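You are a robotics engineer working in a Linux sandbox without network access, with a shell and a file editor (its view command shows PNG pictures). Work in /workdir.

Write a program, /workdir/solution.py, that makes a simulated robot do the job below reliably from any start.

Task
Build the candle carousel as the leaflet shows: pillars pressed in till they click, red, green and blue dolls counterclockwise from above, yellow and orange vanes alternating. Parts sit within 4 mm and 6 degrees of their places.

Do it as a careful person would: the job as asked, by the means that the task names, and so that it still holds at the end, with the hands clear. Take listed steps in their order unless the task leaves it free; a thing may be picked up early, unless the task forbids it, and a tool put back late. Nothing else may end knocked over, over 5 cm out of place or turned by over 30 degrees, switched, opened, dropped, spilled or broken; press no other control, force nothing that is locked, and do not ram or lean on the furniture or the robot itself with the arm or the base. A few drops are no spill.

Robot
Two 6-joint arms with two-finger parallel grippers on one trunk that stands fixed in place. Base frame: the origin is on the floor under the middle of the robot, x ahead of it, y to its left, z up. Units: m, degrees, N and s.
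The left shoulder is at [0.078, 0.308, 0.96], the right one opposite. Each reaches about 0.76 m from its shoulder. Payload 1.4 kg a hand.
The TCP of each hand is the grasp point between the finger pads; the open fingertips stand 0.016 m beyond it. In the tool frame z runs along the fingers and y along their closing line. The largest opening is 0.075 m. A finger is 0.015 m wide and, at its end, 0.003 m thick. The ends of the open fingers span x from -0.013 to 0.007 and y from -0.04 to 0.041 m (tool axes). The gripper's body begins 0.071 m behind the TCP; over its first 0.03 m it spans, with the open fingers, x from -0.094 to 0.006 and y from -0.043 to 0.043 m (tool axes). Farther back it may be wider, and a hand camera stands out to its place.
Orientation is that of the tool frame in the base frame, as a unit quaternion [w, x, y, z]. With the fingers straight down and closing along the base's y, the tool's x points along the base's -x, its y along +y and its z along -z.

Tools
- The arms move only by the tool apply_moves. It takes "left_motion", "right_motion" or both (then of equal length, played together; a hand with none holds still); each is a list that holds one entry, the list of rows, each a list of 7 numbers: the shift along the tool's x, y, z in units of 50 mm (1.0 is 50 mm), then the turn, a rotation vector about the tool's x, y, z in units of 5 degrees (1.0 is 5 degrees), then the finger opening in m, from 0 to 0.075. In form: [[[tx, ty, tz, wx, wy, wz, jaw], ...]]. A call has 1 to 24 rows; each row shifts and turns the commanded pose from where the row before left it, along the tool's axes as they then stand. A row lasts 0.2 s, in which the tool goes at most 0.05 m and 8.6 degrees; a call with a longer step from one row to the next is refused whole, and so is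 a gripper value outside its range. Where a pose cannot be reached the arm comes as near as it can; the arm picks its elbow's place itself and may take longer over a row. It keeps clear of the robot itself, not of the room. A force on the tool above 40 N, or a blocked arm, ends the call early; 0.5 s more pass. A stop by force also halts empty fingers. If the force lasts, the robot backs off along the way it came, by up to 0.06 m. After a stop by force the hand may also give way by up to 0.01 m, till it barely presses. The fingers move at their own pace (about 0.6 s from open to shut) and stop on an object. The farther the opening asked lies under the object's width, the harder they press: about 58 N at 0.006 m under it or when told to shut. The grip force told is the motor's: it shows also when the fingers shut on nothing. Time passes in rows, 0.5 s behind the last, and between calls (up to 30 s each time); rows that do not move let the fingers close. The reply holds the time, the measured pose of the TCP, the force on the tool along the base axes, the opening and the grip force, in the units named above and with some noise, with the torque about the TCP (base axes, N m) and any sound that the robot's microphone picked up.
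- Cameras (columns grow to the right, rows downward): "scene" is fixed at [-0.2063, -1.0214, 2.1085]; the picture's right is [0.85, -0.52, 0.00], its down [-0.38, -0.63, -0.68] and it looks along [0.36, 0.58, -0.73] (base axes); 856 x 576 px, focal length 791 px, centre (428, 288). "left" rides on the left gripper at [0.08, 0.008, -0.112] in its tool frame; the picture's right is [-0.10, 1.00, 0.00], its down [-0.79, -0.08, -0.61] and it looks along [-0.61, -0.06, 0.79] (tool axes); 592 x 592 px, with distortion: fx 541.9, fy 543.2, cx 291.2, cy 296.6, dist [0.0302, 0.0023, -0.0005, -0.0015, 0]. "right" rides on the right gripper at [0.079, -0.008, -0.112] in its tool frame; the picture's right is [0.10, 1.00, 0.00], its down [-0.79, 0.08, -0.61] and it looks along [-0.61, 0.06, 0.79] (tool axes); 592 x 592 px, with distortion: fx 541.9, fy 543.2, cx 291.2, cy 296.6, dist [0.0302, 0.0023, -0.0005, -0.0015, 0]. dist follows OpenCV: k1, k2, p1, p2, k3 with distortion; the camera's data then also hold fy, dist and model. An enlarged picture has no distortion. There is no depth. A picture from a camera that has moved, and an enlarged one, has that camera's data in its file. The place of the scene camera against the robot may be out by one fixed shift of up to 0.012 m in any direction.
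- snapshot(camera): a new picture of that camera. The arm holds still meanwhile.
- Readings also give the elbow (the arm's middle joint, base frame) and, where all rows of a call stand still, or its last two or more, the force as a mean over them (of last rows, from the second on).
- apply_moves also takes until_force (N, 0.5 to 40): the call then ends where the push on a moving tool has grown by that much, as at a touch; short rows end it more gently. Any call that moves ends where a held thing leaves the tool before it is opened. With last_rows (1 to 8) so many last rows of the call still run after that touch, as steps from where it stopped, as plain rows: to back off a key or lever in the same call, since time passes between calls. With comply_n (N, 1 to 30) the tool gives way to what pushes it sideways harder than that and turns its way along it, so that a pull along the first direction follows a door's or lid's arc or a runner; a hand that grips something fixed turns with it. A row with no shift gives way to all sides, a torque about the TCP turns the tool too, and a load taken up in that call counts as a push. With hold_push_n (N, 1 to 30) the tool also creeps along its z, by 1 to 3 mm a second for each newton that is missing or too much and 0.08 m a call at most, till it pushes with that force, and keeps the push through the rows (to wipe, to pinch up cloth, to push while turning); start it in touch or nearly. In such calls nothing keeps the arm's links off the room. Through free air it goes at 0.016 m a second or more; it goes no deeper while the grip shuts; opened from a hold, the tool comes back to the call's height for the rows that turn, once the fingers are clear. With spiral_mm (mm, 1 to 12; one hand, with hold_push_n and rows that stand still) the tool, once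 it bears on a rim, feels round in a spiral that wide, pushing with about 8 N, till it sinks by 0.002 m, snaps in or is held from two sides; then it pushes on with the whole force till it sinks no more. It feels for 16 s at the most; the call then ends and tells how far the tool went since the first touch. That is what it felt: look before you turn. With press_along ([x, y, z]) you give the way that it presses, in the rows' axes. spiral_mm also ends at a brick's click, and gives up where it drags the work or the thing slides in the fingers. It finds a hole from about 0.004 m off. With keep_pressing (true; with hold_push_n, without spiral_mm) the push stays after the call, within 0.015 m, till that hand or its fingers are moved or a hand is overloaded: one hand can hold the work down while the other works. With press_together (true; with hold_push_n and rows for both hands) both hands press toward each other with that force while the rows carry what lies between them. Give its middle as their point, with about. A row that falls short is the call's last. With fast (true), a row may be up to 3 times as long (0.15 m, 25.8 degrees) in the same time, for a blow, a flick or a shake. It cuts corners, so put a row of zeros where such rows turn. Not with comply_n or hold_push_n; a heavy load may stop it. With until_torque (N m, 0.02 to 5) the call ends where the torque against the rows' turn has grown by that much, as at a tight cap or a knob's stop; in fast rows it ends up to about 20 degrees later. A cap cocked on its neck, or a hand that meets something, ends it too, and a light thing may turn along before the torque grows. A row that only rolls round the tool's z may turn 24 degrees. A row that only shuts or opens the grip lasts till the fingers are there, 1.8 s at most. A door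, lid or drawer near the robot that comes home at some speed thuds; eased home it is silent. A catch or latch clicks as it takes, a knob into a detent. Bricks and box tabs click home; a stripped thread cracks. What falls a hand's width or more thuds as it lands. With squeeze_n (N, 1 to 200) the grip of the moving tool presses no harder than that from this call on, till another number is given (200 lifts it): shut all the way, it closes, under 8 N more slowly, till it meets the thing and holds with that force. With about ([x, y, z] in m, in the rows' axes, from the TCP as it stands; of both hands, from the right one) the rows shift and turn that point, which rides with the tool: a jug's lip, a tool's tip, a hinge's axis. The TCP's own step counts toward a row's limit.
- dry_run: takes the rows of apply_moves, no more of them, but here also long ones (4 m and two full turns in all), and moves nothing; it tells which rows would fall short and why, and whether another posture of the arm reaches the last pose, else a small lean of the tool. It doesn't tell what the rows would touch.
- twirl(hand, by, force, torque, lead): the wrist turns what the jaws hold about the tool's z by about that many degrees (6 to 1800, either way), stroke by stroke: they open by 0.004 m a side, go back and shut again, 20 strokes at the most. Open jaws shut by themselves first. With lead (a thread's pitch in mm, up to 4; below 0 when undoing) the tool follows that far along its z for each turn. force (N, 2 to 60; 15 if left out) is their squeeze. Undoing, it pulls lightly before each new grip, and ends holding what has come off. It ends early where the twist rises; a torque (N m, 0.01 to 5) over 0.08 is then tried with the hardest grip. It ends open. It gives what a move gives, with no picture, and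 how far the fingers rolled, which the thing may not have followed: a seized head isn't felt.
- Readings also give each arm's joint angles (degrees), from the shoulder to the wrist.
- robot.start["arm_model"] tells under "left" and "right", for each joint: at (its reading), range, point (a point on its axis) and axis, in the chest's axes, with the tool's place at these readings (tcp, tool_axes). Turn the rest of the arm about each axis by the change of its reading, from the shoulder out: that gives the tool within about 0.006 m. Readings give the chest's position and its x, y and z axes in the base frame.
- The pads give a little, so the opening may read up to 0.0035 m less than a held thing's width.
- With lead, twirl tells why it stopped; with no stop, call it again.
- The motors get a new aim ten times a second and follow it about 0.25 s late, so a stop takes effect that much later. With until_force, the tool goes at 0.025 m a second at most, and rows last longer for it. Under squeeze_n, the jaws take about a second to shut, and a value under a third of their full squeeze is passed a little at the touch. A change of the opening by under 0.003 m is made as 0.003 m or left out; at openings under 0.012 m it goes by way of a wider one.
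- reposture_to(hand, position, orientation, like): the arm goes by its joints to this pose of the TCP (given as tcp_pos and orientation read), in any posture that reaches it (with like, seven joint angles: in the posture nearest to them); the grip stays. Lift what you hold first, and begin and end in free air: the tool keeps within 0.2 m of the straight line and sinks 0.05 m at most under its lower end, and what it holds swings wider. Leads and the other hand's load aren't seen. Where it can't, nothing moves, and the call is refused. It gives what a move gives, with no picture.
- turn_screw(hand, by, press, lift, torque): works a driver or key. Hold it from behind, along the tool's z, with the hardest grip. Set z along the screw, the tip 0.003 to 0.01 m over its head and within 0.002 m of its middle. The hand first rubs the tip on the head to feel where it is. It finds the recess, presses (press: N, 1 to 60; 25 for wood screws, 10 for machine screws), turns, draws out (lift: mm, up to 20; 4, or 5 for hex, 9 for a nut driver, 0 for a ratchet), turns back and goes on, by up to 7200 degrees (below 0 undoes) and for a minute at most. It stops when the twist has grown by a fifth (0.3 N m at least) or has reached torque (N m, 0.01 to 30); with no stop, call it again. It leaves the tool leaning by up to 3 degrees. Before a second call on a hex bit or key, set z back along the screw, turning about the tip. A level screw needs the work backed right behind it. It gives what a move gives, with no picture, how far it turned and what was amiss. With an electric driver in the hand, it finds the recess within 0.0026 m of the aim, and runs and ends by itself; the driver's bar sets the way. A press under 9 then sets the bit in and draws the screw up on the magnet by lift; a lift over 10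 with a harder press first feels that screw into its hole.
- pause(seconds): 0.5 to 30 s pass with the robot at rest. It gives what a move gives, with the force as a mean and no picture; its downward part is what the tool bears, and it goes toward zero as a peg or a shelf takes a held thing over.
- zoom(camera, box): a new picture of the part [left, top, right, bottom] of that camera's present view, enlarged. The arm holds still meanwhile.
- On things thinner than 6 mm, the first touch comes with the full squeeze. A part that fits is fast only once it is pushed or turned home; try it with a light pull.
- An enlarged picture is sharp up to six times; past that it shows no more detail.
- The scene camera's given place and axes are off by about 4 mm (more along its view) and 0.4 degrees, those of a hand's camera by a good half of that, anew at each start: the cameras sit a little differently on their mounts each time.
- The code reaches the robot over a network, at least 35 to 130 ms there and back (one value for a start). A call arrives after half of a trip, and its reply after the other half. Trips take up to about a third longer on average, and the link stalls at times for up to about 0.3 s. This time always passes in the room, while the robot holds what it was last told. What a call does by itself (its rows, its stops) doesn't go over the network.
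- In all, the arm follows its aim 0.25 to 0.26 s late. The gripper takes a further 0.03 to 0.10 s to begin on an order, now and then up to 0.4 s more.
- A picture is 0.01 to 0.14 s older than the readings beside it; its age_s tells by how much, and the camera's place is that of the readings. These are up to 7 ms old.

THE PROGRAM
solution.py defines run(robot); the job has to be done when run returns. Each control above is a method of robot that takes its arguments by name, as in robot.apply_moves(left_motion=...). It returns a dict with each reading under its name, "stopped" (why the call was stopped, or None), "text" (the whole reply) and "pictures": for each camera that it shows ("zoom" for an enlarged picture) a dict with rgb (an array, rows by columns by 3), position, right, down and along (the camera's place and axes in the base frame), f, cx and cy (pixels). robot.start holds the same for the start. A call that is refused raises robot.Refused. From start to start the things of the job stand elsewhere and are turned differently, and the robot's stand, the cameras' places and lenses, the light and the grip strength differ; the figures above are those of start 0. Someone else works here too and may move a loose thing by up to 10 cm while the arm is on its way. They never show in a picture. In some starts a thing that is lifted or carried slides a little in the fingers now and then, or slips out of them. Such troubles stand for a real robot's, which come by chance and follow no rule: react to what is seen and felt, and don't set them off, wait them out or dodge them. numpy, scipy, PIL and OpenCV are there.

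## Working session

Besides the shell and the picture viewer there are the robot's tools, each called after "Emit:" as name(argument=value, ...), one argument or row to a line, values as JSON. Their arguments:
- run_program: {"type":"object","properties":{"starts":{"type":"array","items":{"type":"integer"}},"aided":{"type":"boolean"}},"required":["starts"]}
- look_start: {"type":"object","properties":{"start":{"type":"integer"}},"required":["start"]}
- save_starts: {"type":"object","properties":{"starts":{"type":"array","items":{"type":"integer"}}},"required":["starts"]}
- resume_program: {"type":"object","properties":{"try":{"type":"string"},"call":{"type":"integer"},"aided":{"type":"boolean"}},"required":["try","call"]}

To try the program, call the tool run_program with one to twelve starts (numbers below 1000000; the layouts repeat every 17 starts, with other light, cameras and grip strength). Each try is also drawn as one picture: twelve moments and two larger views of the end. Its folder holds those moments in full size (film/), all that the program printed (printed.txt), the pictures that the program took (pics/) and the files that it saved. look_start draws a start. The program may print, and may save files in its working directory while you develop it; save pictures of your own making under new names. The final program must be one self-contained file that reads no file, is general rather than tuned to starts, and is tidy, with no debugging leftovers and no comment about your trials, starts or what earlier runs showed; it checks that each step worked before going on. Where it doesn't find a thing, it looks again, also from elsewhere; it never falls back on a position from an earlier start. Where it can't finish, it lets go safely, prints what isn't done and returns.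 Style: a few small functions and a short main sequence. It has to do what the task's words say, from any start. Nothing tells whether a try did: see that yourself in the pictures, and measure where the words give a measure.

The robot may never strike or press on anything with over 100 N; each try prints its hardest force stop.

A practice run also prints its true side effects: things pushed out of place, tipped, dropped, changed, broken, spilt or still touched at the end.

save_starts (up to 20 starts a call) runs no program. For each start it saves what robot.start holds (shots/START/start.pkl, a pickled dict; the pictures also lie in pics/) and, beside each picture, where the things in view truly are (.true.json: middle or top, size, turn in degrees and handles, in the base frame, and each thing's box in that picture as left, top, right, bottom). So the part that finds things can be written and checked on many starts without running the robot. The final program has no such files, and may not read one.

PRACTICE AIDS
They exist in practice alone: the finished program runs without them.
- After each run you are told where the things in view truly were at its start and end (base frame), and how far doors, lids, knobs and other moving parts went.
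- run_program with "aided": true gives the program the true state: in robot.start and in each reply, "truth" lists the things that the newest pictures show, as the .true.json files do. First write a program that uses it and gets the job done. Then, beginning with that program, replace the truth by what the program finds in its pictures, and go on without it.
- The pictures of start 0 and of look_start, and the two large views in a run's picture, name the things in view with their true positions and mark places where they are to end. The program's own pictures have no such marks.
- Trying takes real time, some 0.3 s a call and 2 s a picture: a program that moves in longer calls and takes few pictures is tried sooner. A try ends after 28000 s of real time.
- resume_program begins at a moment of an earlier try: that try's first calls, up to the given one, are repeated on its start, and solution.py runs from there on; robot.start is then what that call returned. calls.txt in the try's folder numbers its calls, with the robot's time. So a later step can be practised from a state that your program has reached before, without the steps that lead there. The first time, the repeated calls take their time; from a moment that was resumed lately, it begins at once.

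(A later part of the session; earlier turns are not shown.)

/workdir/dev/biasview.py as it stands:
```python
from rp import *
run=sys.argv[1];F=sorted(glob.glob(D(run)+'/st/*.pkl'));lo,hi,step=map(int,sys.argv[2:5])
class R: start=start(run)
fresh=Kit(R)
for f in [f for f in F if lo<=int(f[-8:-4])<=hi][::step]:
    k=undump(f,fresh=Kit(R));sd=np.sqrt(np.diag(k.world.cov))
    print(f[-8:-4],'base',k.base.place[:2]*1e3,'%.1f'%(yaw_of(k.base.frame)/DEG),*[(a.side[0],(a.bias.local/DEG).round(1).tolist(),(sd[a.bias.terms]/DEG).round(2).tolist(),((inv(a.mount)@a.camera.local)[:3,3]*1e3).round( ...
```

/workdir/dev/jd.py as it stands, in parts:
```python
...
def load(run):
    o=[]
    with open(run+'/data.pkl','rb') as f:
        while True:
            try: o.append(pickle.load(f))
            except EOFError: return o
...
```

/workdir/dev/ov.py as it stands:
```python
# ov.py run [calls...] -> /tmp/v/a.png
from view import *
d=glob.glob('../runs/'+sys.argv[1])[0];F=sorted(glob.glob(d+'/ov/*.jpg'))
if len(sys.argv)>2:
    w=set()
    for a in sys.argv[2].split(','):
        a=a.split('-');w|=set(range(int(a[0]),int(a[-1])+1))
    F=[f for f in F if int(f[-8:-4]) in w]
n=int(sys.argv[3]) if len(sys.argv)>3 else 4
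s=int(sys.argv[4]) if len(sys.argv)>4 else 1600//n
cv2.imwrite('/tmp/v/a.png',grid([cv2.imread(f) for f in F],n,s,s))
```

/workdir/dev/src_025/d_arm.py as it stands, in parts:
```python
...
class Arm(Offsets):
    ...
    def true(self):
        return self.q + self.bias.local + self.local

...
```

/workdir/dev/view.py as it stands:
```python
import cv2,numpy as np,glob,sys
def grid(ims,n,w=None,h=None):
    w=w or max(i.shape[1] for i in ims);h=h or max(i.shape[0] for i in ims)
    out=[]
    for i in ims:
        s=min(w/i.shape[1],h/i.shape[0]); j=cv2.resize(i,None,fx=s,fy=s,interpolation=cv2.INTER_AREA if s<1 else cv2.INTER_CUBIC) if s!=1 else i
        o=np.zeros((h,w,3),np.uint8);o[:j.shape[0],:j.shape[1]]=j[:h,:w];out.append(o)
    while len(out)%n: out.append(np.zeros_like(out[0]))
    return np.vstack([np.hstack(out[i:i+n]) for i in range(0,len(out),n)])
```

```bash
cd /workdir/dev; python3 biasview.py 025_start246 0 60 1 | cut -c1-200; awk '$1<=46' ../runs/025_start246/log.txt | grep -v ' J ' | cut -c1-260; ls ../runs/025_start246 ../shots | head -60
```

```text
0004 base [0. 0.] 0.0 ('l', [0.0, 0.0, 0.0, 0.0, 0.0, 0.0], [1.2, 1.5, 1.5, 2.0, 2.0, 2.0], [0.0, -0.0, 0.0]) ('r', [0.0, 0.0, 0.0, 0.0, 0.0, 0.0], [1.2, 1.5, 1.5, 2.0, 2.0, 2.0], [0.0, -0.0, 0.0])
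0006 base [526.2  24.2] -89.9 ('l', [1.1, -0.1, 0.1, 1.0, 0.2, -3.0], [1.03, 0.87, 1.23, 0.62, 0.37, 1.06], [2.2, -2.2, -1.3]) ('r', [0.0, 0.0, 0.0, 0.0, 0.0, 0.0], [1.2, 1.5, 1.5, 2.0, 2.0, 2.0], [0.
0008 base [511.9   3.9] -89.8 ('l', [4.5, -0.2, 0.1, 1.0, 0.3, 0.5], [0.55, 0.71, 1.05, 0.54, 0.29, 0.55], [2.1, -2.2, -1.4]) ('r', [0.0, 0.0, 0.0, 0.0, 0.0, 0.0], [1.2, 1.5, 1.5, 2.0, 2.0, 2.0], [0.0
0010 base [512.7   4.1] -89.8 ('l', [4.4, 0.1, -0.3, 1.2, 0.1, 0.4], [0.52, 0.56, 0.7, 0.35, 0.24, 0.54], [2.1, -2.2, -1.4]) ('r', [0.0, 0.0, 0.0, 0.0, 0.0, 0.0], [1.2, 1.5, 1.5, 2.0, 2.0, 2.0], [0.0,
0012 base [513.7   5.4] -89.7 ('l', [4.2, 0.1, -0.4, 1.2, 0.1, 0.3], [0.52, 0.55, 0.7, 0.35, 0.24, 0.53], [2.1, -2.2, -1.4]) ('r', [-0.4, -0.7, 0.8, 2.9, 1.0, 1.0], [0.97, 1.11, 1.22, 1.28, 1.09, 1.95
0014 base [514.8   7.1] -89.7 ('l', [3.9, 0.2, -0.5, 1.2, 0.1, 0.1], [0.51, 0.55, 0.69, 0.35, 0.24, 0.53], [2.1, -2.2, -1.4]) ('r', [-1.2, -1.7, 0.9, 2.6, -0.2, 2.4], [0.73, 0.87, 1.18, 1.03, 0.67, 1.
0018 base [516.4   8.8] -89.6 ('l', [3.7, 0.3, -0.6, 1.2, 0.1, -0.0], [0.5, 0.55, 0.69, 0.36, 0.24, 0.53], [2.1, -2.2, -1.4]) ('r', [-1.1, -2.0, 0.4, 2.7, -0.3, 1.9], [0.58, 0.81, 0.89, 0.65, 0.37, 0.
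0020 base [516.6   7.9] -89.6 ('l', [3.9, 0.3, -0.5, 1.3, 0.3, 0.2], [0.46, 0.47, 0.65, 0.34, 0.21, 0.49], [2.2, -2.2, -1.3]) ('r', [-1.2, -2.0, 0.4, 2.7, -0.3, 1.9], [0.57, 0.81, 0.89, 0.65, 0.37, 0.
0022 base [516.    6.8] -89.5 ('l', [4.0, 0.2, -0.4, 1.3, 0.4, 0.3], [0.45, 0.45, 0.63, 0.33, 0.19, 0.49], [2.3, -2.1, -1.3]) ('r', [-1.2, -2.0, 0.4, 2.7, -0.2, 2.0], [0.56, 0.81, 0.89, 0.65, 0.37, 0.
0024 base [516.    6.1] -89.4 ('l', [4.0, 0.2, -0.4, 1.3, 0.5, 0.4], [0.45, 0.43, 0.62, 0.32, 0.18, 0.48], [2.3, -2.1, -1.3]) ('r', [-1.3, -2.0, 0.4, 2.7, -0.2, 2.0], [0.56, 0.81, 0.89, 0.65, 0.37, 0.
0031 base [473.5  24.5] -0.9 ('l', [4.1, 0.2, -0.4, 1.3, 0.5, 0.4], [0.45, 0.42, 0.62, 0.32, 0.18, 0.48], [2.4, -2.0, -1.3]) ('r', [-1.3, -2.0, 0.4, 2.7, -0.2, 2.0], [0.56, 0.81, 0.89, 0.65, 0.37, 0.9
0034 base [474.6  24.2] -2.1 ('l', [4.1, 0.4, -0.6, 1.2, 0.6, 0.5], [0.39, 0.38, 0.59, 0.32, 0.17, 0.45], [2.3, -2.1, -1.3]) ('r', [-1.3, -2.0, 0.4, 2.7, -0.2, 1.9], [0.55, 0.81, 0.89, 0.65, 0.37, 0.9
0036 base [469.5  19.4] -1.8 ('l', [4.9, 0.4, -0.6, 1.2, 0.5, 1.5], [0.33, 0.33, 0.48, 0.27, 0.16, 0.32], [2.3, -2.1, -1.3]) ('r', [-1.6, -2.1, 0.5, 2.8, -0.2, 2.1], [0.53, 0.81, 0.89, 0.65, 0.37, 0.9
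0038 base [468.8  18.8] -1.8 ('l', [5.0, 0.4, -0.6, 1.2, 0.4, 1.7], [0.33, 0.32, 0.45, 0.25, 0.16, 0.31], [2.4, -2.1, -1.3]) ('r', [-1.6, -2.1, 0.5, 2.9, -0.2, 2.1], [0.52, 0.81, 0.89, 0.65, 0.37, 0.9
0040 base [468.7  18.6] -1.8 ('l', [5.0, 0.4, -0.6, 1.2, 0.4, 1.7], [0.32, 0.32, 0.44, 0.24, 0.16, 0.3], [2.4, -2.0, -1.3]) ('r', [-1.6, -2.1, 0.5, 2.9, -0.2, 2.1], [0.52, 0.81, 0.89, 0.65, 0.37, 0.91
0042 base [468.6  18.6] -1.8 ('l', [5.0, 0.4, -0.6, 1.2, 0.4, 1.7], [0.32, 0.31, 0.44, 0.24, 0.16, 0.3], [2.4, -2.0, -1.3]) ('r', [-1.7, -2.1, 0.5, 2.9, -0.2, 2.1], [0.52, 0.81, 0.89, 0.65, 0.37, 0.91
0046 base [468.5  18.5] -1.8 ('l', [5.0, 0.4, -0.6, 1.2, 0.4, 1.7], [0.32, 0.31, 0.43, 0.23, 0.16, 0.3], [2.4, -2.0, -1.3]) ('r', [-1.7, -2.1, 0.5, 2.9, -0.2, 2.1], [0.52, 0.81, 0.89, 0.65, 0.37, 0.91
0050 base [468.5  18.5] -1.8 ('l', [5.0, 0.4, -0.6, 1.2, 0.4, 1.7], [0.32, 0.31, 0.43, 0.23, 0.16, 0.3], [2.4, -2.1, -1.3]) ('r', [-1.7, -2.1, 0.5, 2.9, -0.2, 2.1], [0.52, 0.81, 0.89, 0.65, 0.38, 0.91
0051 base [467.5  20.6] -1.6 ('l', [5.0, 0.3, -0.5, 1.2, 0.5, 1.8], [0.29, 0.3, 0.41, 0.23, 0.15, 0.28], [2.4, -2.1, -1.3]) ('r', [-1.7, -2.2, 0.5, 2.9, -0.2, 2.1], [0.51, 0.81, 0.89, 0.65, 0.38, 0.91
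0053 base [467.5  20.6] -1.6 ('l', [5.0, 0.3, -0.5, 1.2, 0.5, 1.8], [0.29, 0.3, 0.41, 0.23, 0.15, 0.28], [2.4, -2.1, -1.3]) ('r', [-1.7, -2.2, 0.5, 2.9, -0.2, 2.1], [0.51, 0.81, 0.89, 0.65, 0.38, 0.91
0054 base [467.3  20.5] -1.6 ('l', [5.0, 0.3, -0.5, 1.2, 0.5, 1.7], [0.28, 0.29, 0.41, 0.23, 0.15, 0.28], [2.3, -2.1, -1.3]) ('r', [-1.8, -2.2, 0.5, 2.9, -0.2, 2.1], [0.51, 0.81, 0.89, 0.65, 0.38, 0.9
0056 base [469.1  22.5] -1.5 ('l', [4.7, 0.4, -0.6, 1.2, 0.4, 1.6], [0.28, 0.29, 0.41, 0.23, 0.15, 0.27], [2.4, -2.1, -1.3]) ('r', [-1.8, -2.4, 0.6, 3.0, -0.0, 1.9], [0.48, 0.77, 0.87, 0.61, 0.36, 0.8
0057 base [469.8  23.3] -1.4 ('l', [4.6, 0.4, -0.7, 1.3, 0.4, 1.6], [0.28, 0.29, 0.41, 0.23, 0.15, 0.27], [2.4, -2.1, -1.3]) ('r', [-1.8, -2.9, 1.1, 2.8, -0.0, 1.4], [0.47, 0.75, 0.85, 0.6, 0.35, 0.84
0059 base [470.8  24.4] -1.3 ('l', [4.5, 0.5, -0.7, 1.3, 0.4, 1.5], [0.27, 0.29, 0.41, 0.23, 0.15, 0.27], [2.4, -2.1, -1.3]) ('r', [-1.8, -3.0, 1.1, 3.0, 0.0, 1.3], [0.47, 0.74, 0.84, 0.59, 0.35, 0.8]
0060 base [472.8  26.9] -1.0 ('l', [4.2, 0.6, -0.9, 1.3, 0.4, 1.5], [0.27, 0.29, 0.41, 0.23, 0.15, 0.27], [2.5, -2.1, -1.2]) ('r', [-2.0, -3.4, 1.2, 3.0, 0.0, 0.8], [0.46, 0.72, 0.81, 0.57, 0.34, 0.78
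   2    4.1 survey
   2    4.1  travel left
   4    7.7  travel left
   4    7.7     fits finger:0.79 base:0.83 base:0.83 reddol:0.83 reddol:0.82 greend:0.44 greend:0.42 tealig:0.34 tealig:0.70 tealig:0.69 tealig:0.22 tealig:0.35 tealig:0.37 tealig:0.32 tealig:0.35 tealig:0.37 tealig:0.32 tealig:0.35 tealig:0.37 tealig:0.32
   6   11.4  travel left
   6   11.4     fits finger:0.78 base:0.81 reddol:0.78 bridge:0.15 bridge:0.17 bridge:0.93 bridge:0.93 hub:0.75 hub:0.90 greend:0.73 greend:0.71 bluedo:0.74 bluedo:0.73 tealig:0.32 tealig:0.32 tealig:0.32
   8   15.0  travel right
   8   15.0     fits finger:0.78 holder:0.73 holder:0.73 rack:0.19 rack:0.25 rack:0.10 rack:0.12 rack:0.10 hub:0.70 hub:0.89
  10   18.3  travel right
  10   18.3     fits finger:0.78 base:0.39 tealig:0.64 tealig:0.38 tealig:0.42 tealig:0.64 tealig:0.65 tealig:0.38 tealig:0.42 tealig:0.64 tealig:0.65 tealig:0.38 tealig:0.42 tealig:0.64 tealig:0.65
  12   21.9  travel right
  12   21.9     fits finger:0.73 tealig:0.34 tealig:0.70 tealig:0.72 tealig:0.70 tealig:0.70 tealig:0.74 tealig:0.73
  14   25.2 NOTE tints [  79. -151. -117. -132.  105.   95.]
  14   25.2   fits finger:0.79 tealig:0.52 tealig:0.76 rack:0.62 rack:0.63 rack:0.60 rack:0.62 rack:0.60 rack:0.62 rack:0.15 rack:0.12
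  15   27.8 CHECKPOINT 1 real 49 cpu 7 pics 6
  15   27.8 steer base
  15   27.8    left to go [-11.5 -41.3  -0. ] 89.56266728573326
  15   27.8  stroke base
  15   27.8     stroke 1 8 0 [np.int64(1), np.int64(6)] 10.053508230219794
  15   27.8     stroke 2 8 0 [np.int64(1), np.int64(6)] 10.053508230219794
  15   27.8     stroke 3 8 1 [np.int64(3), np.int64(3)] 10.341910925256089
  15   27.8     stroke 4 8 1 [np.int64(3), np.int64(3)] 9.781956554957556
  15   27.8     stroke 5 8 1 [np.int64(3), np.int64(3)] 9.11457813832181
  15   27.8     stroke 6 8 1 [np.int64(3), np.int64(3)] 8.398967561768561
  15   27.8     stroke 7 8 1 [np.int64(3), np.int64(3)] 7.688040988111254
  15   27.8     stroke 8 8 0 [np.int64(6), np.int64(0)] 7.349842322438013
  15   27.8   reach left base
  15   27.8    travel left
  18   36.7      fits base:0.83
  20   39.8       miss [  3.1   0.4 -29.1] [-0.2  0.6 -0.3] z 28.4
  20   39.8      fits base:0.80
  22   42.5       miss [  2.4  -1.3 -14.3] [-0.1  0.2 -0.5] z 13.8
  22   42.5      fits base:0.82
  24   45.1       miss [ 0.3 -0.9 -0.4] [-0.3  0.1 -0. ] z 0.4
  24   45.1   grab left base
  24   45.1      fits base:0.81
  25   47.1       gap 9.0
  25   47.1   drag left base
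  28   56.5   let_go left
  31   61.0    left to go [ 0.5 -4.1 -0. ] 2.1433470287808105
  31   61.0   fits base:0.82 rack:0.22 base:0.82
  32   62.7 CHECKPOINT 2 real 110 cpu 9 pics 11
  32   62.7   plan (np.int64(0), np.int64(0), np.int64(10), np.int64(4)) 13.08413959538742
  32   62.7 pick left turntable
  32   62.7  reach left turntable
  32   62.7   travel left
  34   68.9     fits hub:0.88 greend:0.75 bridge:0.93 bluedo:0.81 turnta:0.81
  36   72.2      miss [  1.2  -2.3 -27.4] [ 0.2 -0.2  0.1] z 24.5
  36   72.2     fits hub:0.91 greend:0.82 bridge:0.93 turnta:0.79
  38   74.7      miss [ -2.2  -0.3 -12.6] [ 0.1 -0.6 -0.1] z 12.4
  38   74.7     fits hub:0.92 bridge:0.93 greend:0.84 turnta:0.80
  40   77.4      miss [ 2.1 -0.4  2.2] [-0.   0.4 -0. ] z -2.8
  40   77.4     fits hub:0.92 bridge:0.92 greend:0.85 turnta:0.71
  42   81.5      miss [ 0.6 -0.3  0.3] [-0.   0.1 -0. ] z -0.5
  42   81.5  grab left turntable
  42   81.5     fits hub:0.92 bridge:0.92 greend:0.83 turnta:0.74
  43   84.2      gap 9.2
  46   88.7 put_in left turntable
  46   88.7  travel right
  46   88.7     fits hub:0.89 greend:0.84 bridge:0.93 turnta:0.71
../runs/025_start246:
calls.txt
ck_01.pkl
ck_02.pkl
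ck_03.pkl
ck_04.pkl
ck_05.pkl
ck_06.pkl
ck_07.pkl
ck_08.pkl
ck_09.pkl
ck_10.pkl
data.pkl
end.pkl
film
film.png
log.txt
ov
pics
printed.txt
rec.pkl
solution.py
st
start.pkl

../shots:
0
1
10
11
12
13
14
15
16
2
3
4
5
6
7
8
9
```

View /tmp/v/a.png

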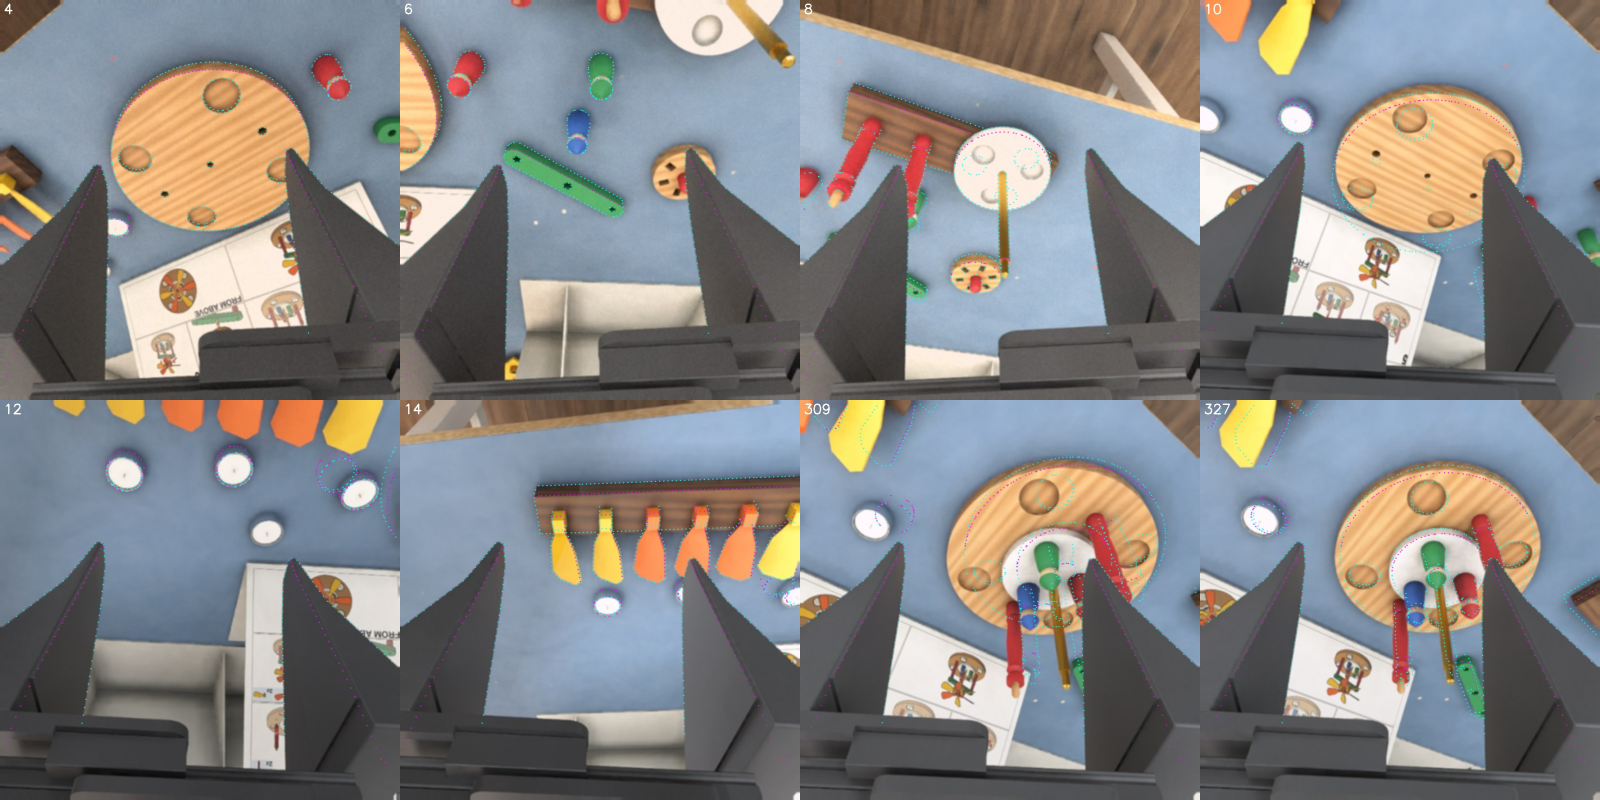

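```bash
cd /workdir/dev; awk '$1>=468 && $1<=530' ../runs/025_start246/log.txt | cut -c1-200; python3 ov.py 025_start246 478-486,503-512 4 400
```

```text
 468  823.4 CHECKPOINT 10 real 1731 cpu 149 pics 220
 468  823.4   plan (np.int64(1), np.int64(1), np.int64(23), np.int64(11)) 4.990604517210482
 468  823.4 pick right tea light
 468  823.4  reach right tea light
 468  823.4   travel right
 470  834.2          J [  16 -143    3   11   12   13] [ 1 -1  1 -1  0  1] None
 471  834.2     fits tealig:0.63
 472  837.5         J [  1  12  68 -77  27 -13] [-1  1  1 -1  0 -1] None
 473  837.5      miss [  2.5   0.7 -24.7] [-0.3 -0.2  0.1] z 13.2
 473  837.5     fits tealig:0.53
 474  839.9         J [ -4  31 -19  15  14  -4] [-1  0  1 -1 -1 -1] None
 475  839.9      miss [  2.   -1.8 -13.5] [ 0.   0.1 -0.6] z 6.7
 475  839.9     fits tealig:0.62 tealig:0.55
 476  842.6         J [ -3  24 -14  28   7  -3] [-1  1  1 -1  0 -1] None
 477  842.6      miss [2.3 0.2 3. ] [ 0.2 -0.1 -0. ] z -3.7
 477  842.6     fits tealig:0.56
 478  846.9         J [-2 65  1 -5 14 10] [-1  0  1 -1  0 -1] None
 479  846.9      miss [ 2.  -3.6  3.9] [ 0.5 -0.2 -0.4] z -4.0
 479  846.9     fits tealig:0.53
 480  850.9         J [ -6  36 -24  24  19  16] [-1  1  1 -1  0 -1] None
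 481  850.9      miss [ 2.  -0.2  2.5] [ 0.3 -0.2 -0.1] z -3.2
 481  850.9     fits tealig:0.47 tealig:0.47 tealig:0.48 tealig:0.48
 482  855.1         J [ -9  59  57 -63 -19  -9] [-1  0  1 -1  0 -1] None
 483  855.1      miss [ 3.8 -2.   4.2] [0.1 0.2 0. ] z -5.6
 483  855.1  grab right tea light
 483  855.1     fits tealig:0.63
 484  857.5      gap 37.0
 485  859.4        J [  2  84 -33  27  -1   1] [ 0 -1  0  1  0  0] 0
 486  861.5        J [  2 141   1  67   1  -1] [ 0 -1  0  1  0  0] 0
 487  861.5 put_in right tea light
 487  861.5  travel left
 487  861.5     fits tealig:0.69
 488  864.6         J [-23  57  23  58 -21 -22] [-1  1  1  1 -1 -1] None
 488  864.6  travel right
 490  878.1         J [ 62 -97 153 -87 -49 -31] [ 0  1  1 -1  0  0] None
 490  878.1  line_up right tea light
 491  878.1     fits pillar:0.76 reddol:0.76 turnta:0.68 pillar:0.81 greend:0.56 base:0.78 tealig:0.60
 492  878.1      hover [ 2.1  9.2 17.1] crooked 3.6 turns [0.0, 2.81, 0.0, -2.75, 3.55, 0.0] [ 9.6 10.3]
 492  878.1     fits turnta:0.53 reddol:0.85 base:0.75 tealig:0.58
 493  881.5         J [ 16  35  -9  25 -11  11] [1 1 1 1 1 1] None
 494  881.5     fits reddol:0.77 pillar:0.64 base:0.78 tealig:0.55
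 495  881.5      hover [ 0.8 -1.   3.6] crooked 0.3 turns [0.0, 0.32, 0.0, 0.01, -0.33, 0.0] [0. 1.]
 495  881.5     fits turnta:0.44 reddol:0.85 bluedo:0.52 base:0.84 tealig:0.71
 496  884.8         J [ -6   1 -13   6 -19  11] [0 0 0 0 1 0] None
 497  884.8     fits reddol:0.75 pillar:0.52 base:0.80 tealig:0.57
 498  884.8      hover [1.4 0.2 2.6] crooked 0.4 turns [0.0, 0.3, 0.0, 0.05, 0.14, 0.0] [0.2 0.4]
 498  884.8     fits turnta:0.44 reddol:0.84 bluedo:0.53 base:0.83 tealig:0.68
 499  888.2         J [ -4  -2   0   1 -22   0] [0 0 0 0 1 0] None
 500  888.2     fits reddol:0.76 pillar:0.52 base:0.80 tealig:0.60
 501  888.2      hover [1.4 0.3 2.6] crooked 0.4 turns [0.0, 0.31, 0.0, 0.04, 0.2, 0.0] [0.1 0.6]
 501  888.2     fits turnta:0.44 reddol:0.85 base:0.83 tealig:0.67
 502  891.5         J [  0   7 -10  12  11   0] [0 0 0 0 1 0] None
 503  891.5     fits reddol:0.75 pillar:0.64 base:0.79 tealig:0.56
 504  891.5      hover [ 1.2 -0.3  3.2] crooked 0.2 turns [0.0, 0.33, 0.0, 0.03, -0.05, 0.0] [0.1 0.2]
 504  891.5    fits turnta:0.43 reddol:0.84 base:0.83 tealig:0.70
 505  895.0        J [   0 -123   -1   -1   10  -10] [0 1 0 0 0 0] 0
 505  895.0     dipped [-0.5  0.   5.1]
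 506  895.0    fits reddol:0.75 pillar:0.40 base:0.78 tealig:0.56
 507  895.0     seen [-0.3 -0.4  5.6] [ 0.1  0.  -0. ]
 507  895.0    fits turnta:0.46 reddol:0.85 base:0.85 tealig:0.72
 508  897.9        J [-5 49 -2 -2  1 10] [ 0 -1  0  0  0  0] None
 508  897.9  line_up right tea light
 509  897.9     fits reddol:0.76 pillar:0.50 base:0.79 tealig:0.58
 510  897.9      hover [ 0.4 -0.4  0.8] crooked 0.3 turns [0.0, 0.06, 0.0, 0.08, -0.11, 0.0] [0.3 0.3]
 510  897.9    fits turnta:0.45 reddol:0.84 base:0.84 tealig:0.72
 511  901.0        J [   4 -113    1    0    8  -10] [0 1 0 0 0 0] 0
 511  901.0     dipped [-0.2  0.3  4.1]
 512  901.0    fits reddol:0.77 pillar:0.43 base:0.79 tealig:0.58
 513  901.0     seen [-0.3 -0.5  5.5] [ 0.1  0.1 -0. ]
 513  901.0    fits turnta:0.50 reddol:0.85 base:0.86 tealig:0.70
 514  903.9        J [-8 46  3 -4  1  9] [ 0 -1  0  0  0  0] None
 514  903.9  line_up right tea light
 515  903.9     fits reddol:0.75 pillar:0.46 base:0.77 tealig:0.53
 516  903.9      hover [ 0.5 -0.3  0.8] crooked 0.2 turns [0.0, 0.07, 0.0, 0.08, -0.08, 0.0] [0.3 0.2]
 516  903.9    fits turnta:0.43 reddol:0.85 base:0.83 tealig:0.72
 517  907.0        J [   9 -107  -11    9   10  -10] [0 1 0 0 0 0] 0
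 517  907.0     dipped [0.1 0.2 4.1]
 518  907.0    fits reddol:0.77 pillar:0.44 base:0.79 tealig:0.58
 519  907.0     seen [-0.3 -0.5  5.5] [ 0.   0.1 -0. ]
 519  907.0    fits turnta:0.45 reddol:0.84 base:0.85 tealig:0.71
 520  909.9        J [-1 51 -4 -4  0 11] [ 0 -1  0  0  0  0] None
 520  909.9  line_up right tea light
 521  909.9     fits reddol:0.75 pillar:0.52 base:0.78 tealig:0.54
 522  909.9      hover [ 0.6 -0.3  0.9] crooked 0.1 turns [0.0, 0.08, 0.0, 0.1, -0.06, 0.0] [0.4 0.2]
 522  909.9     fits turnta:0.44 reddol:0.85 base:0.84 tealig:0.73
 523  912.8         J [ 1 63 -6  2  0  0] [ 0 -1  0  0  0  0] None
 524  912.8     fits reddol:0.76 pillar:0.65 base:0.79 tealig:0.56
 525  912.8      hover [ 1.4 -0.3  2.5] crooked 0.2 turns [0.0, 0.24, 0.0, 0.14, -0.05, 0.0] [0.5 0.1]
 525  912.8     fits turnta:0.44 reddol:0.85 base:0.84 tealig:0.69
 526  916.2         J [ -1   1  -1 -16   0 -10] [0 0 0 1 0 0] None
 527  916.2     fits reddol:0.75 pillar:0.65 base:0.79 tealig:0.56
 528  916.2      hover [1.5 0.  3.2] crooked 0.3 turns [0.0, 0.35, 0.0, 0.05, 0.09, 0.0] [0.2 0.3]
 528  916.2    fits turnta:0.43 reddol:0.84 base:0.82 tealig:0.70
 529  919.6        J [   2 -123   -3   15   11    1] [0 1 0 0 0 0] 0
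 529  919.6     dipped [-0.2  0.3  4.8]
 530  919.6    fits reddol:0.77 pillar:0.46 base:0.78 tealig:0.56
```

View /tmp/v/a.png

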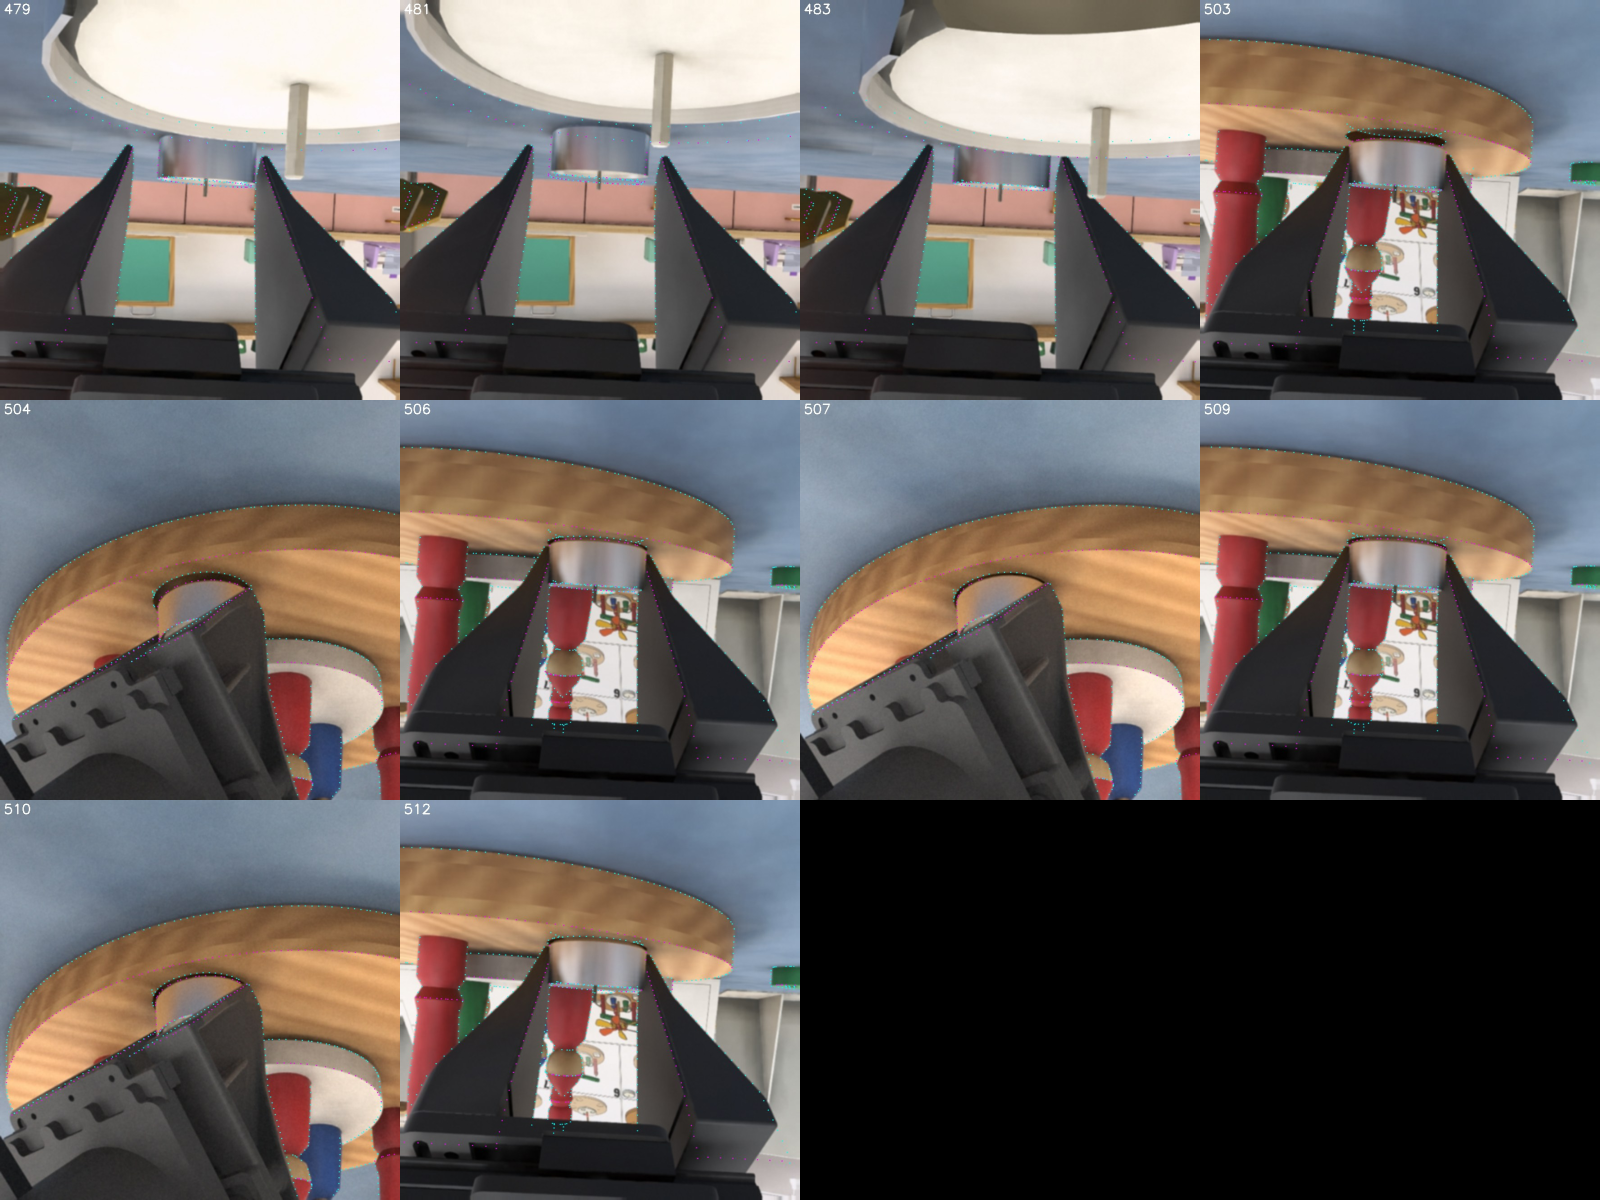

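```bash
cd /workdir/dev; cat > reachstat.py <<'E'
import sys,glob,re,collections
import numpy as np
C=collections.Counter()
for pre in sys.argv[1:]:
  for d in sorted(glob.glob('/workdir/runs/'+pre+'*')):
    ms=[];name=''
    for l in open(d+'/log.txt'):
        m=re.match(r'\s*(\d+)\s+([\d.]+)\s+(.*)',l)
        if not m: continue
        x=m[3]
        if x.startswith('reach'): ms=[];name=x[6:]
        elif x.startswith('miss'):
            v=[float(a) for a in re.findall(r'-?\d+\.\d*',x)];ms.append((np.linalg.norm(v[:3]),v[-1],v[:3]))
        elif x.startswith('grab') and ms:
            C[len(ms)]+=1
            if len(ms)>=6: print(d[-13:],m[1],name,[(round(a,1),b) for a,b,c in ms[2:]],ms[-1][2])
print(sorted(C.items()))
E
python3 reachstat.py 022 023 024 025 | sed 's/np.float64//g'
cat > /tmp/j.py <<'E'
import pickle,numpy as np,sys
np.set_printoptions(precision=2,suppress=True,linewidth=200)
f=open('/workdir/runs/025_start246/data.pkl','rb')
while True:
    try: n,k,s,d=pickle.load(f)
    except EOFError: break
    if 470<=n<=483 and k=='J':
        q,aim,w,force,qs=d;D=np.pi/180
        print(n,s,'q',q/D,'lead',(aim-q)/D,w,'\n   j1 path',(qs[-14:,1]-qs[-1,1])/D,'end',(q[1]-qs[-1,1])/D)
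E
python3 /tmp/j.py
```

```text
/023_start103 143 left green doll [((9.7), 5.9), ((6.7), 4.1), ((6.3), 2.5), ((9.3), 5.3)] [-4.6, 7.5, -2.9]
/023_start105 261 left pillar [((4.2), 3.3), ((3.8), 2.6), ((3.7), 3.0), ((0.8), 0.1)] [0.5, -0.4, -0.4]
/023_start111 279 left pillar [((2.7), 2.4), ((3.6), 2.7), ((5.4), 2.7), ((2.0), 1.8)] [-1.7, 0.2, -1.1]
/024_start203 560 left bridge [((4.3), 2.9), ((6.6), -1.7), ((4.9), 2.2), ((4.6), -1.9)] [3.3, 3.1, 0.5]
/024_start206 528 right tea light [((1.7), 1.6), ((2.7), 1.9), ((3.5), 0.5), ((2.4), 1.0)] [-1.1, 2.1, -0.4]
/024_start206 862 right yellow vane [((13.2), 6.2), ((5.5), 3.0), ((2.1), 1.3), ((2.1), -0.8)] [1.9, -0.7, -0.5]
/024_start206 942 right orange vane [((2.1), 0.5), ((1.7), -0.1), ((2.5), 1.6), ((1.1), -0.6)] [0.8, -0.8, 0.2]
/025_start238 547 left bridge [((3.5), -2.4), ((3.6), 2.9), ((2.3), 1.9), ((3.0), 2.0)] [-0.8, 2.2, -1.8]
/025_start246 483 right tea light [((3.8), -3.7), ((5.7), -4.0), ((3.2), -3.2), ((6.0), -5.6)] [3.8, -2.0, 4.2]
[(3, 145), (4, 38), (5, 11), (6, 9)]
470 right q [  8.02  61.68  57.42  64.93 141.5   94.59] lead [ 0.37 -1.03  1.04 -1.14  0.91  1.08] [ 1. -1.  1. -1.  0.  1.] 
   j1 path [-1.62 -1.07 -0.5   0.11  0.71  1.32  1.92  2.46  1.94  1.22  0.64  0.24  0.12  0.  ] end -1.4262602817436687
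472 right q [  5.01  64.2   60.79  55.59 142.19  89.3 ] lead [-0.38  1.67  0.37 -0.36  0.76 -0.45] [-1.  1.  1. -1.  0. -1.] 
   j1 path [-2.4  -1.98 -1.56 -1.13 -0.71 -0.29 -0.19 -0.1   0.  ] end 0.11639166618203445
474 right q [  3.58  64.82  61.34  53.43 142.1   87.29] lead [-0.33  1.38  0.8  -0.83 -1.04 -0.46] [-1.  0.  1. -1. -1. -1.] 
   j1 path [-0.31 -0.23 -0.15 -0.08  0.  ] end 0.3099087006840064
476 right q [  2.19  65.72  61.59  50.88 142.2   85.6 ] lead [-0.32  1.45  0.85 -1.03 -0.09 -0.45] [-1.  1.  1. -1.  0. -1.] 
   j1 path [-0.66 -0.53 -0.4  -0.26 -0.13  0.  ] end 0.237600397491665
478 right q [  2.24  65.64  62.14  50.82 142.21  85.6 ] lead [-0.33  0.9   0.77 -0.81 -0.16 -0.57] [-1.  0.  1. -1.  0. -1.] 
   j1 path [ 0.73  0.55  0.36  0.17 -0.02 -0.2  -0.39 -0.58 -0.48 -0.38 -0.29 -0.19 -0.1   0.  ] end 0.650806529978884
480 right q [  2.37  65.74  61.37  51.25 142.2   85.81] lead [-0.28  1.18  1.01 -1.09 -0.2  -0.65] [-1.  1.  1. -1.  0. -1.] 
   j1 path [ 0.26  0.14  0.02 -0.09 -0.21 -0.33 -0.45 -0.57 -0.45 -0.34 -0.23 -0.11  0.  ] end 0.363044856523634
482 right q [  2.31  65.58  62.59  50.3  141.8   85.5 ] lead [-0.23  0.78  0.3  -0.3  -0.83 -0.44] [-1.  0.  1. -1. -0. -1.] 
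   j1 path [ 0.74  0.52  0.3   0.08 -0.13 -0.35 -0.57 -0.48 -0.38 -0.29 -0.19 -0.1   0.  ] end 0.5852930591467043
```

Emit:
save_starts(
  starts=[203,206,216,218,235,238,243,246,100,103,105,111],
)

```text
shots/203: start.pkl, pics/000_scene.true.json, pics/000_right.true.json, pics/000_left.true.json
shots/206: start.pkl, pics/000_scene.true.json, pics/000_right.true.json, pics/000_left.true.json
shots/216: start.pkl, pics/000_scene.true.json, pics/000_right.true.json, pics/000_left.true.json
shots/218: start.pkl, pics/000_scene.true.json, pics/000_right.true.json, pics/000_left.true.json
shots/235: start.pkl, pics/000_scene.true.json, pics/000_right.true.json, pics/000_left.true.json
shots/238: start.pkl, pics/000_scene.true.json, pics/000_right.true.json, pics/000_left.true.json
shots/243: start.pkl, pics/000_scene.true.json, pics/000_right.true.json, pics/000_left.true.json
shots/246: start.pkl, pics/000_scene.true.json, pics/000_right.true.json, pics/000_left.true.json
shots/100: start.pkl, pics/000_scene.true.json, pics/000_right.true.json, pics/000_left.true.json
shots/103: start.pkl, pics/000_scene.true.json, pics/000_right.true.json, pics/000_left.true.json
shots/105: start.pkl, pics/000_scene.true.json, pics/000_right.true.json, pics/000_left.true.json
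shots/111: start.pkl, pics/000_scene.true.json, pics/000_right.true.json, pics/000_left.true.json
```

```bash
cd /workdir; ls runs | tail -30; head -20 runs/025_start246/calls.txt
```

```text
017_start13
018_start0
018_start1
018_start13
018_start5
019_start0
019_start13
019_start16
019_start5
020_start0
020_start1
020_start13
020_start16
021_start13
021_start19
021_start21
021_start23
022_start19
023_start100
023_start103
023_start105
023_start111
024_start203
024_start206
024_start216
024_start218
025_start235
025_start238
025_start243
025_start246
1 2.1 s apply_moves
2 4.1 s apply_moves
3 7.7 s apply_moves
4 7.8 s snapshot
5 11.4 s apply_moves
6 11.5 s snapshot
7 15.0 s apply_moves
8 15.1 s snapshot
9 18.3 s apply_moves
10 18.5 s snapshot
11 21.9 s apply_moves
12 22.0 s snapshot
13 25.2 s apply_moves
14 25.4 s snapshot
15 27.8 s pause
16 34.1 s apply_moves
17 36.7 s apply_moves
18 36.8 s snapshot
19 39.8 s apply_moves
20 39.9 s snapshot
```

```bash
cd /workdir/dev; python3 - <<'E'
import json
for s in (8,246):
    T=json.load(open('/workdir/shots/%d/pics/000_scene.true.json'%s));T=T['things'] if isinstance(T,dict) else T
    print(s,[(t['name'],t.get('centre'),t.get('yaw')) for t in T][:30])
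E
ls *.py
```

```text
8 [('carousel base', [0.541, 0.043, 0.75], -84.0), ('doll turntable', [0.417, 0.428, 0.834], -96.0), ('red carousel doll', [0.51, 0.202, 0.773], -97.0), ('green carousel doll', [0.503, 0.334, 0.773], -124.0), ('blue carousel doll', [0.569, 0.314, 0.773], -89.0), ('carousel bridge', [0.661, 0.302, 0.747], -122.0), ('rotor hub', [0.635, 0.45, 0.762], -67.0), ('yellow vane', [0.46, -0.176, 0.766], -3.0), ('orange vane', [0.457, -0.226, 0.766], -3.0), ('yellow vane', [0.448, -0.376, 0.766], -3.0), ('orange vane', [0.454, -0.276, 0.766], -3.0), ('yellow vane', [0.445, -0.426, 0.766], -3.0), ('orange vane', [0.451, -0.326, 0.766], -3.0), ('tea light', [0.565, -0.13, 0.748], -84.0), ('tea light', [0.627, -0.219, 0.748], -115.0), ('tea light', [0.547, -0.272, 0.748], -99.0)]
246 [('carousel base', [0.541, 0.043, 0.75], -84.0), ('doll turntable', [0.417, 0.428, 0.834], -96.0), ('red carousel doll', [0.51, 0.202, 0.773], -97.0), ('green carousel doll', [0.503, 0.334, 0.773], -124.0), ('blue carousel doll', [0.569, 0.314, 0.773], -89.0), ('carousel bridge', [0.661, 0.302, 0.747], -122.0), ('rotor hub', [0.635, 0.45, 0.762], -67.0), ('yellow vane', [0.46, -0.176, 0.766], -3.0), ('orange vane', [0.457, -0.226, 0.766], -3.0), ('yellow vane', [0.448, -0.376, 0.766], -3.0), ('orange vane', [0.454, -0.276, 0.766], -3.0), ('yellow vane', [0.445, -0.426, 0.766], -3.0), ('orange vane', [0.451, -0.326, 0.766], -3.0), ('tea light', [0.565, -0.13, 0.748], -84.0), ('tea light', [0.627, -0.219, 0.748], -115.0), ('tea light', [0.547, -0.272, 0.748], -99.0)]
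aim.py
base0.py
biasview.py
brief.py
build.py
core.py
dry.py
e1.py
e2.py
f1.py
g1.py
g2.py
g3.py
g4.py
g5.py
g6.py
g7.py
harness.py
jd.py
kin.py
meas.py
ov.py
ovz.py
plan0.py
plan1.py
plan2.py
plan3.py
plan4.py
plan5.py
plan6.py
plan7.py
plan8.py
reachstat.py
rp.py
shadow.py
slides.py
sol_steps.py
sub.py
t1.py
t10.py
t11.py
t12.py
t13.py
t14.py
t15.py
t16.py
t17.py
t18.py
t19.py
t2.py
t20.py
t21.py
t22.py
t23.py
t24.py
t25.py
t26.py
t27.py
t28.py
t29.py
t3.py
t30.py
t4.py
t5.py
t6.py
t7.py
t8.py
t9.py
tune.py
view.py
```

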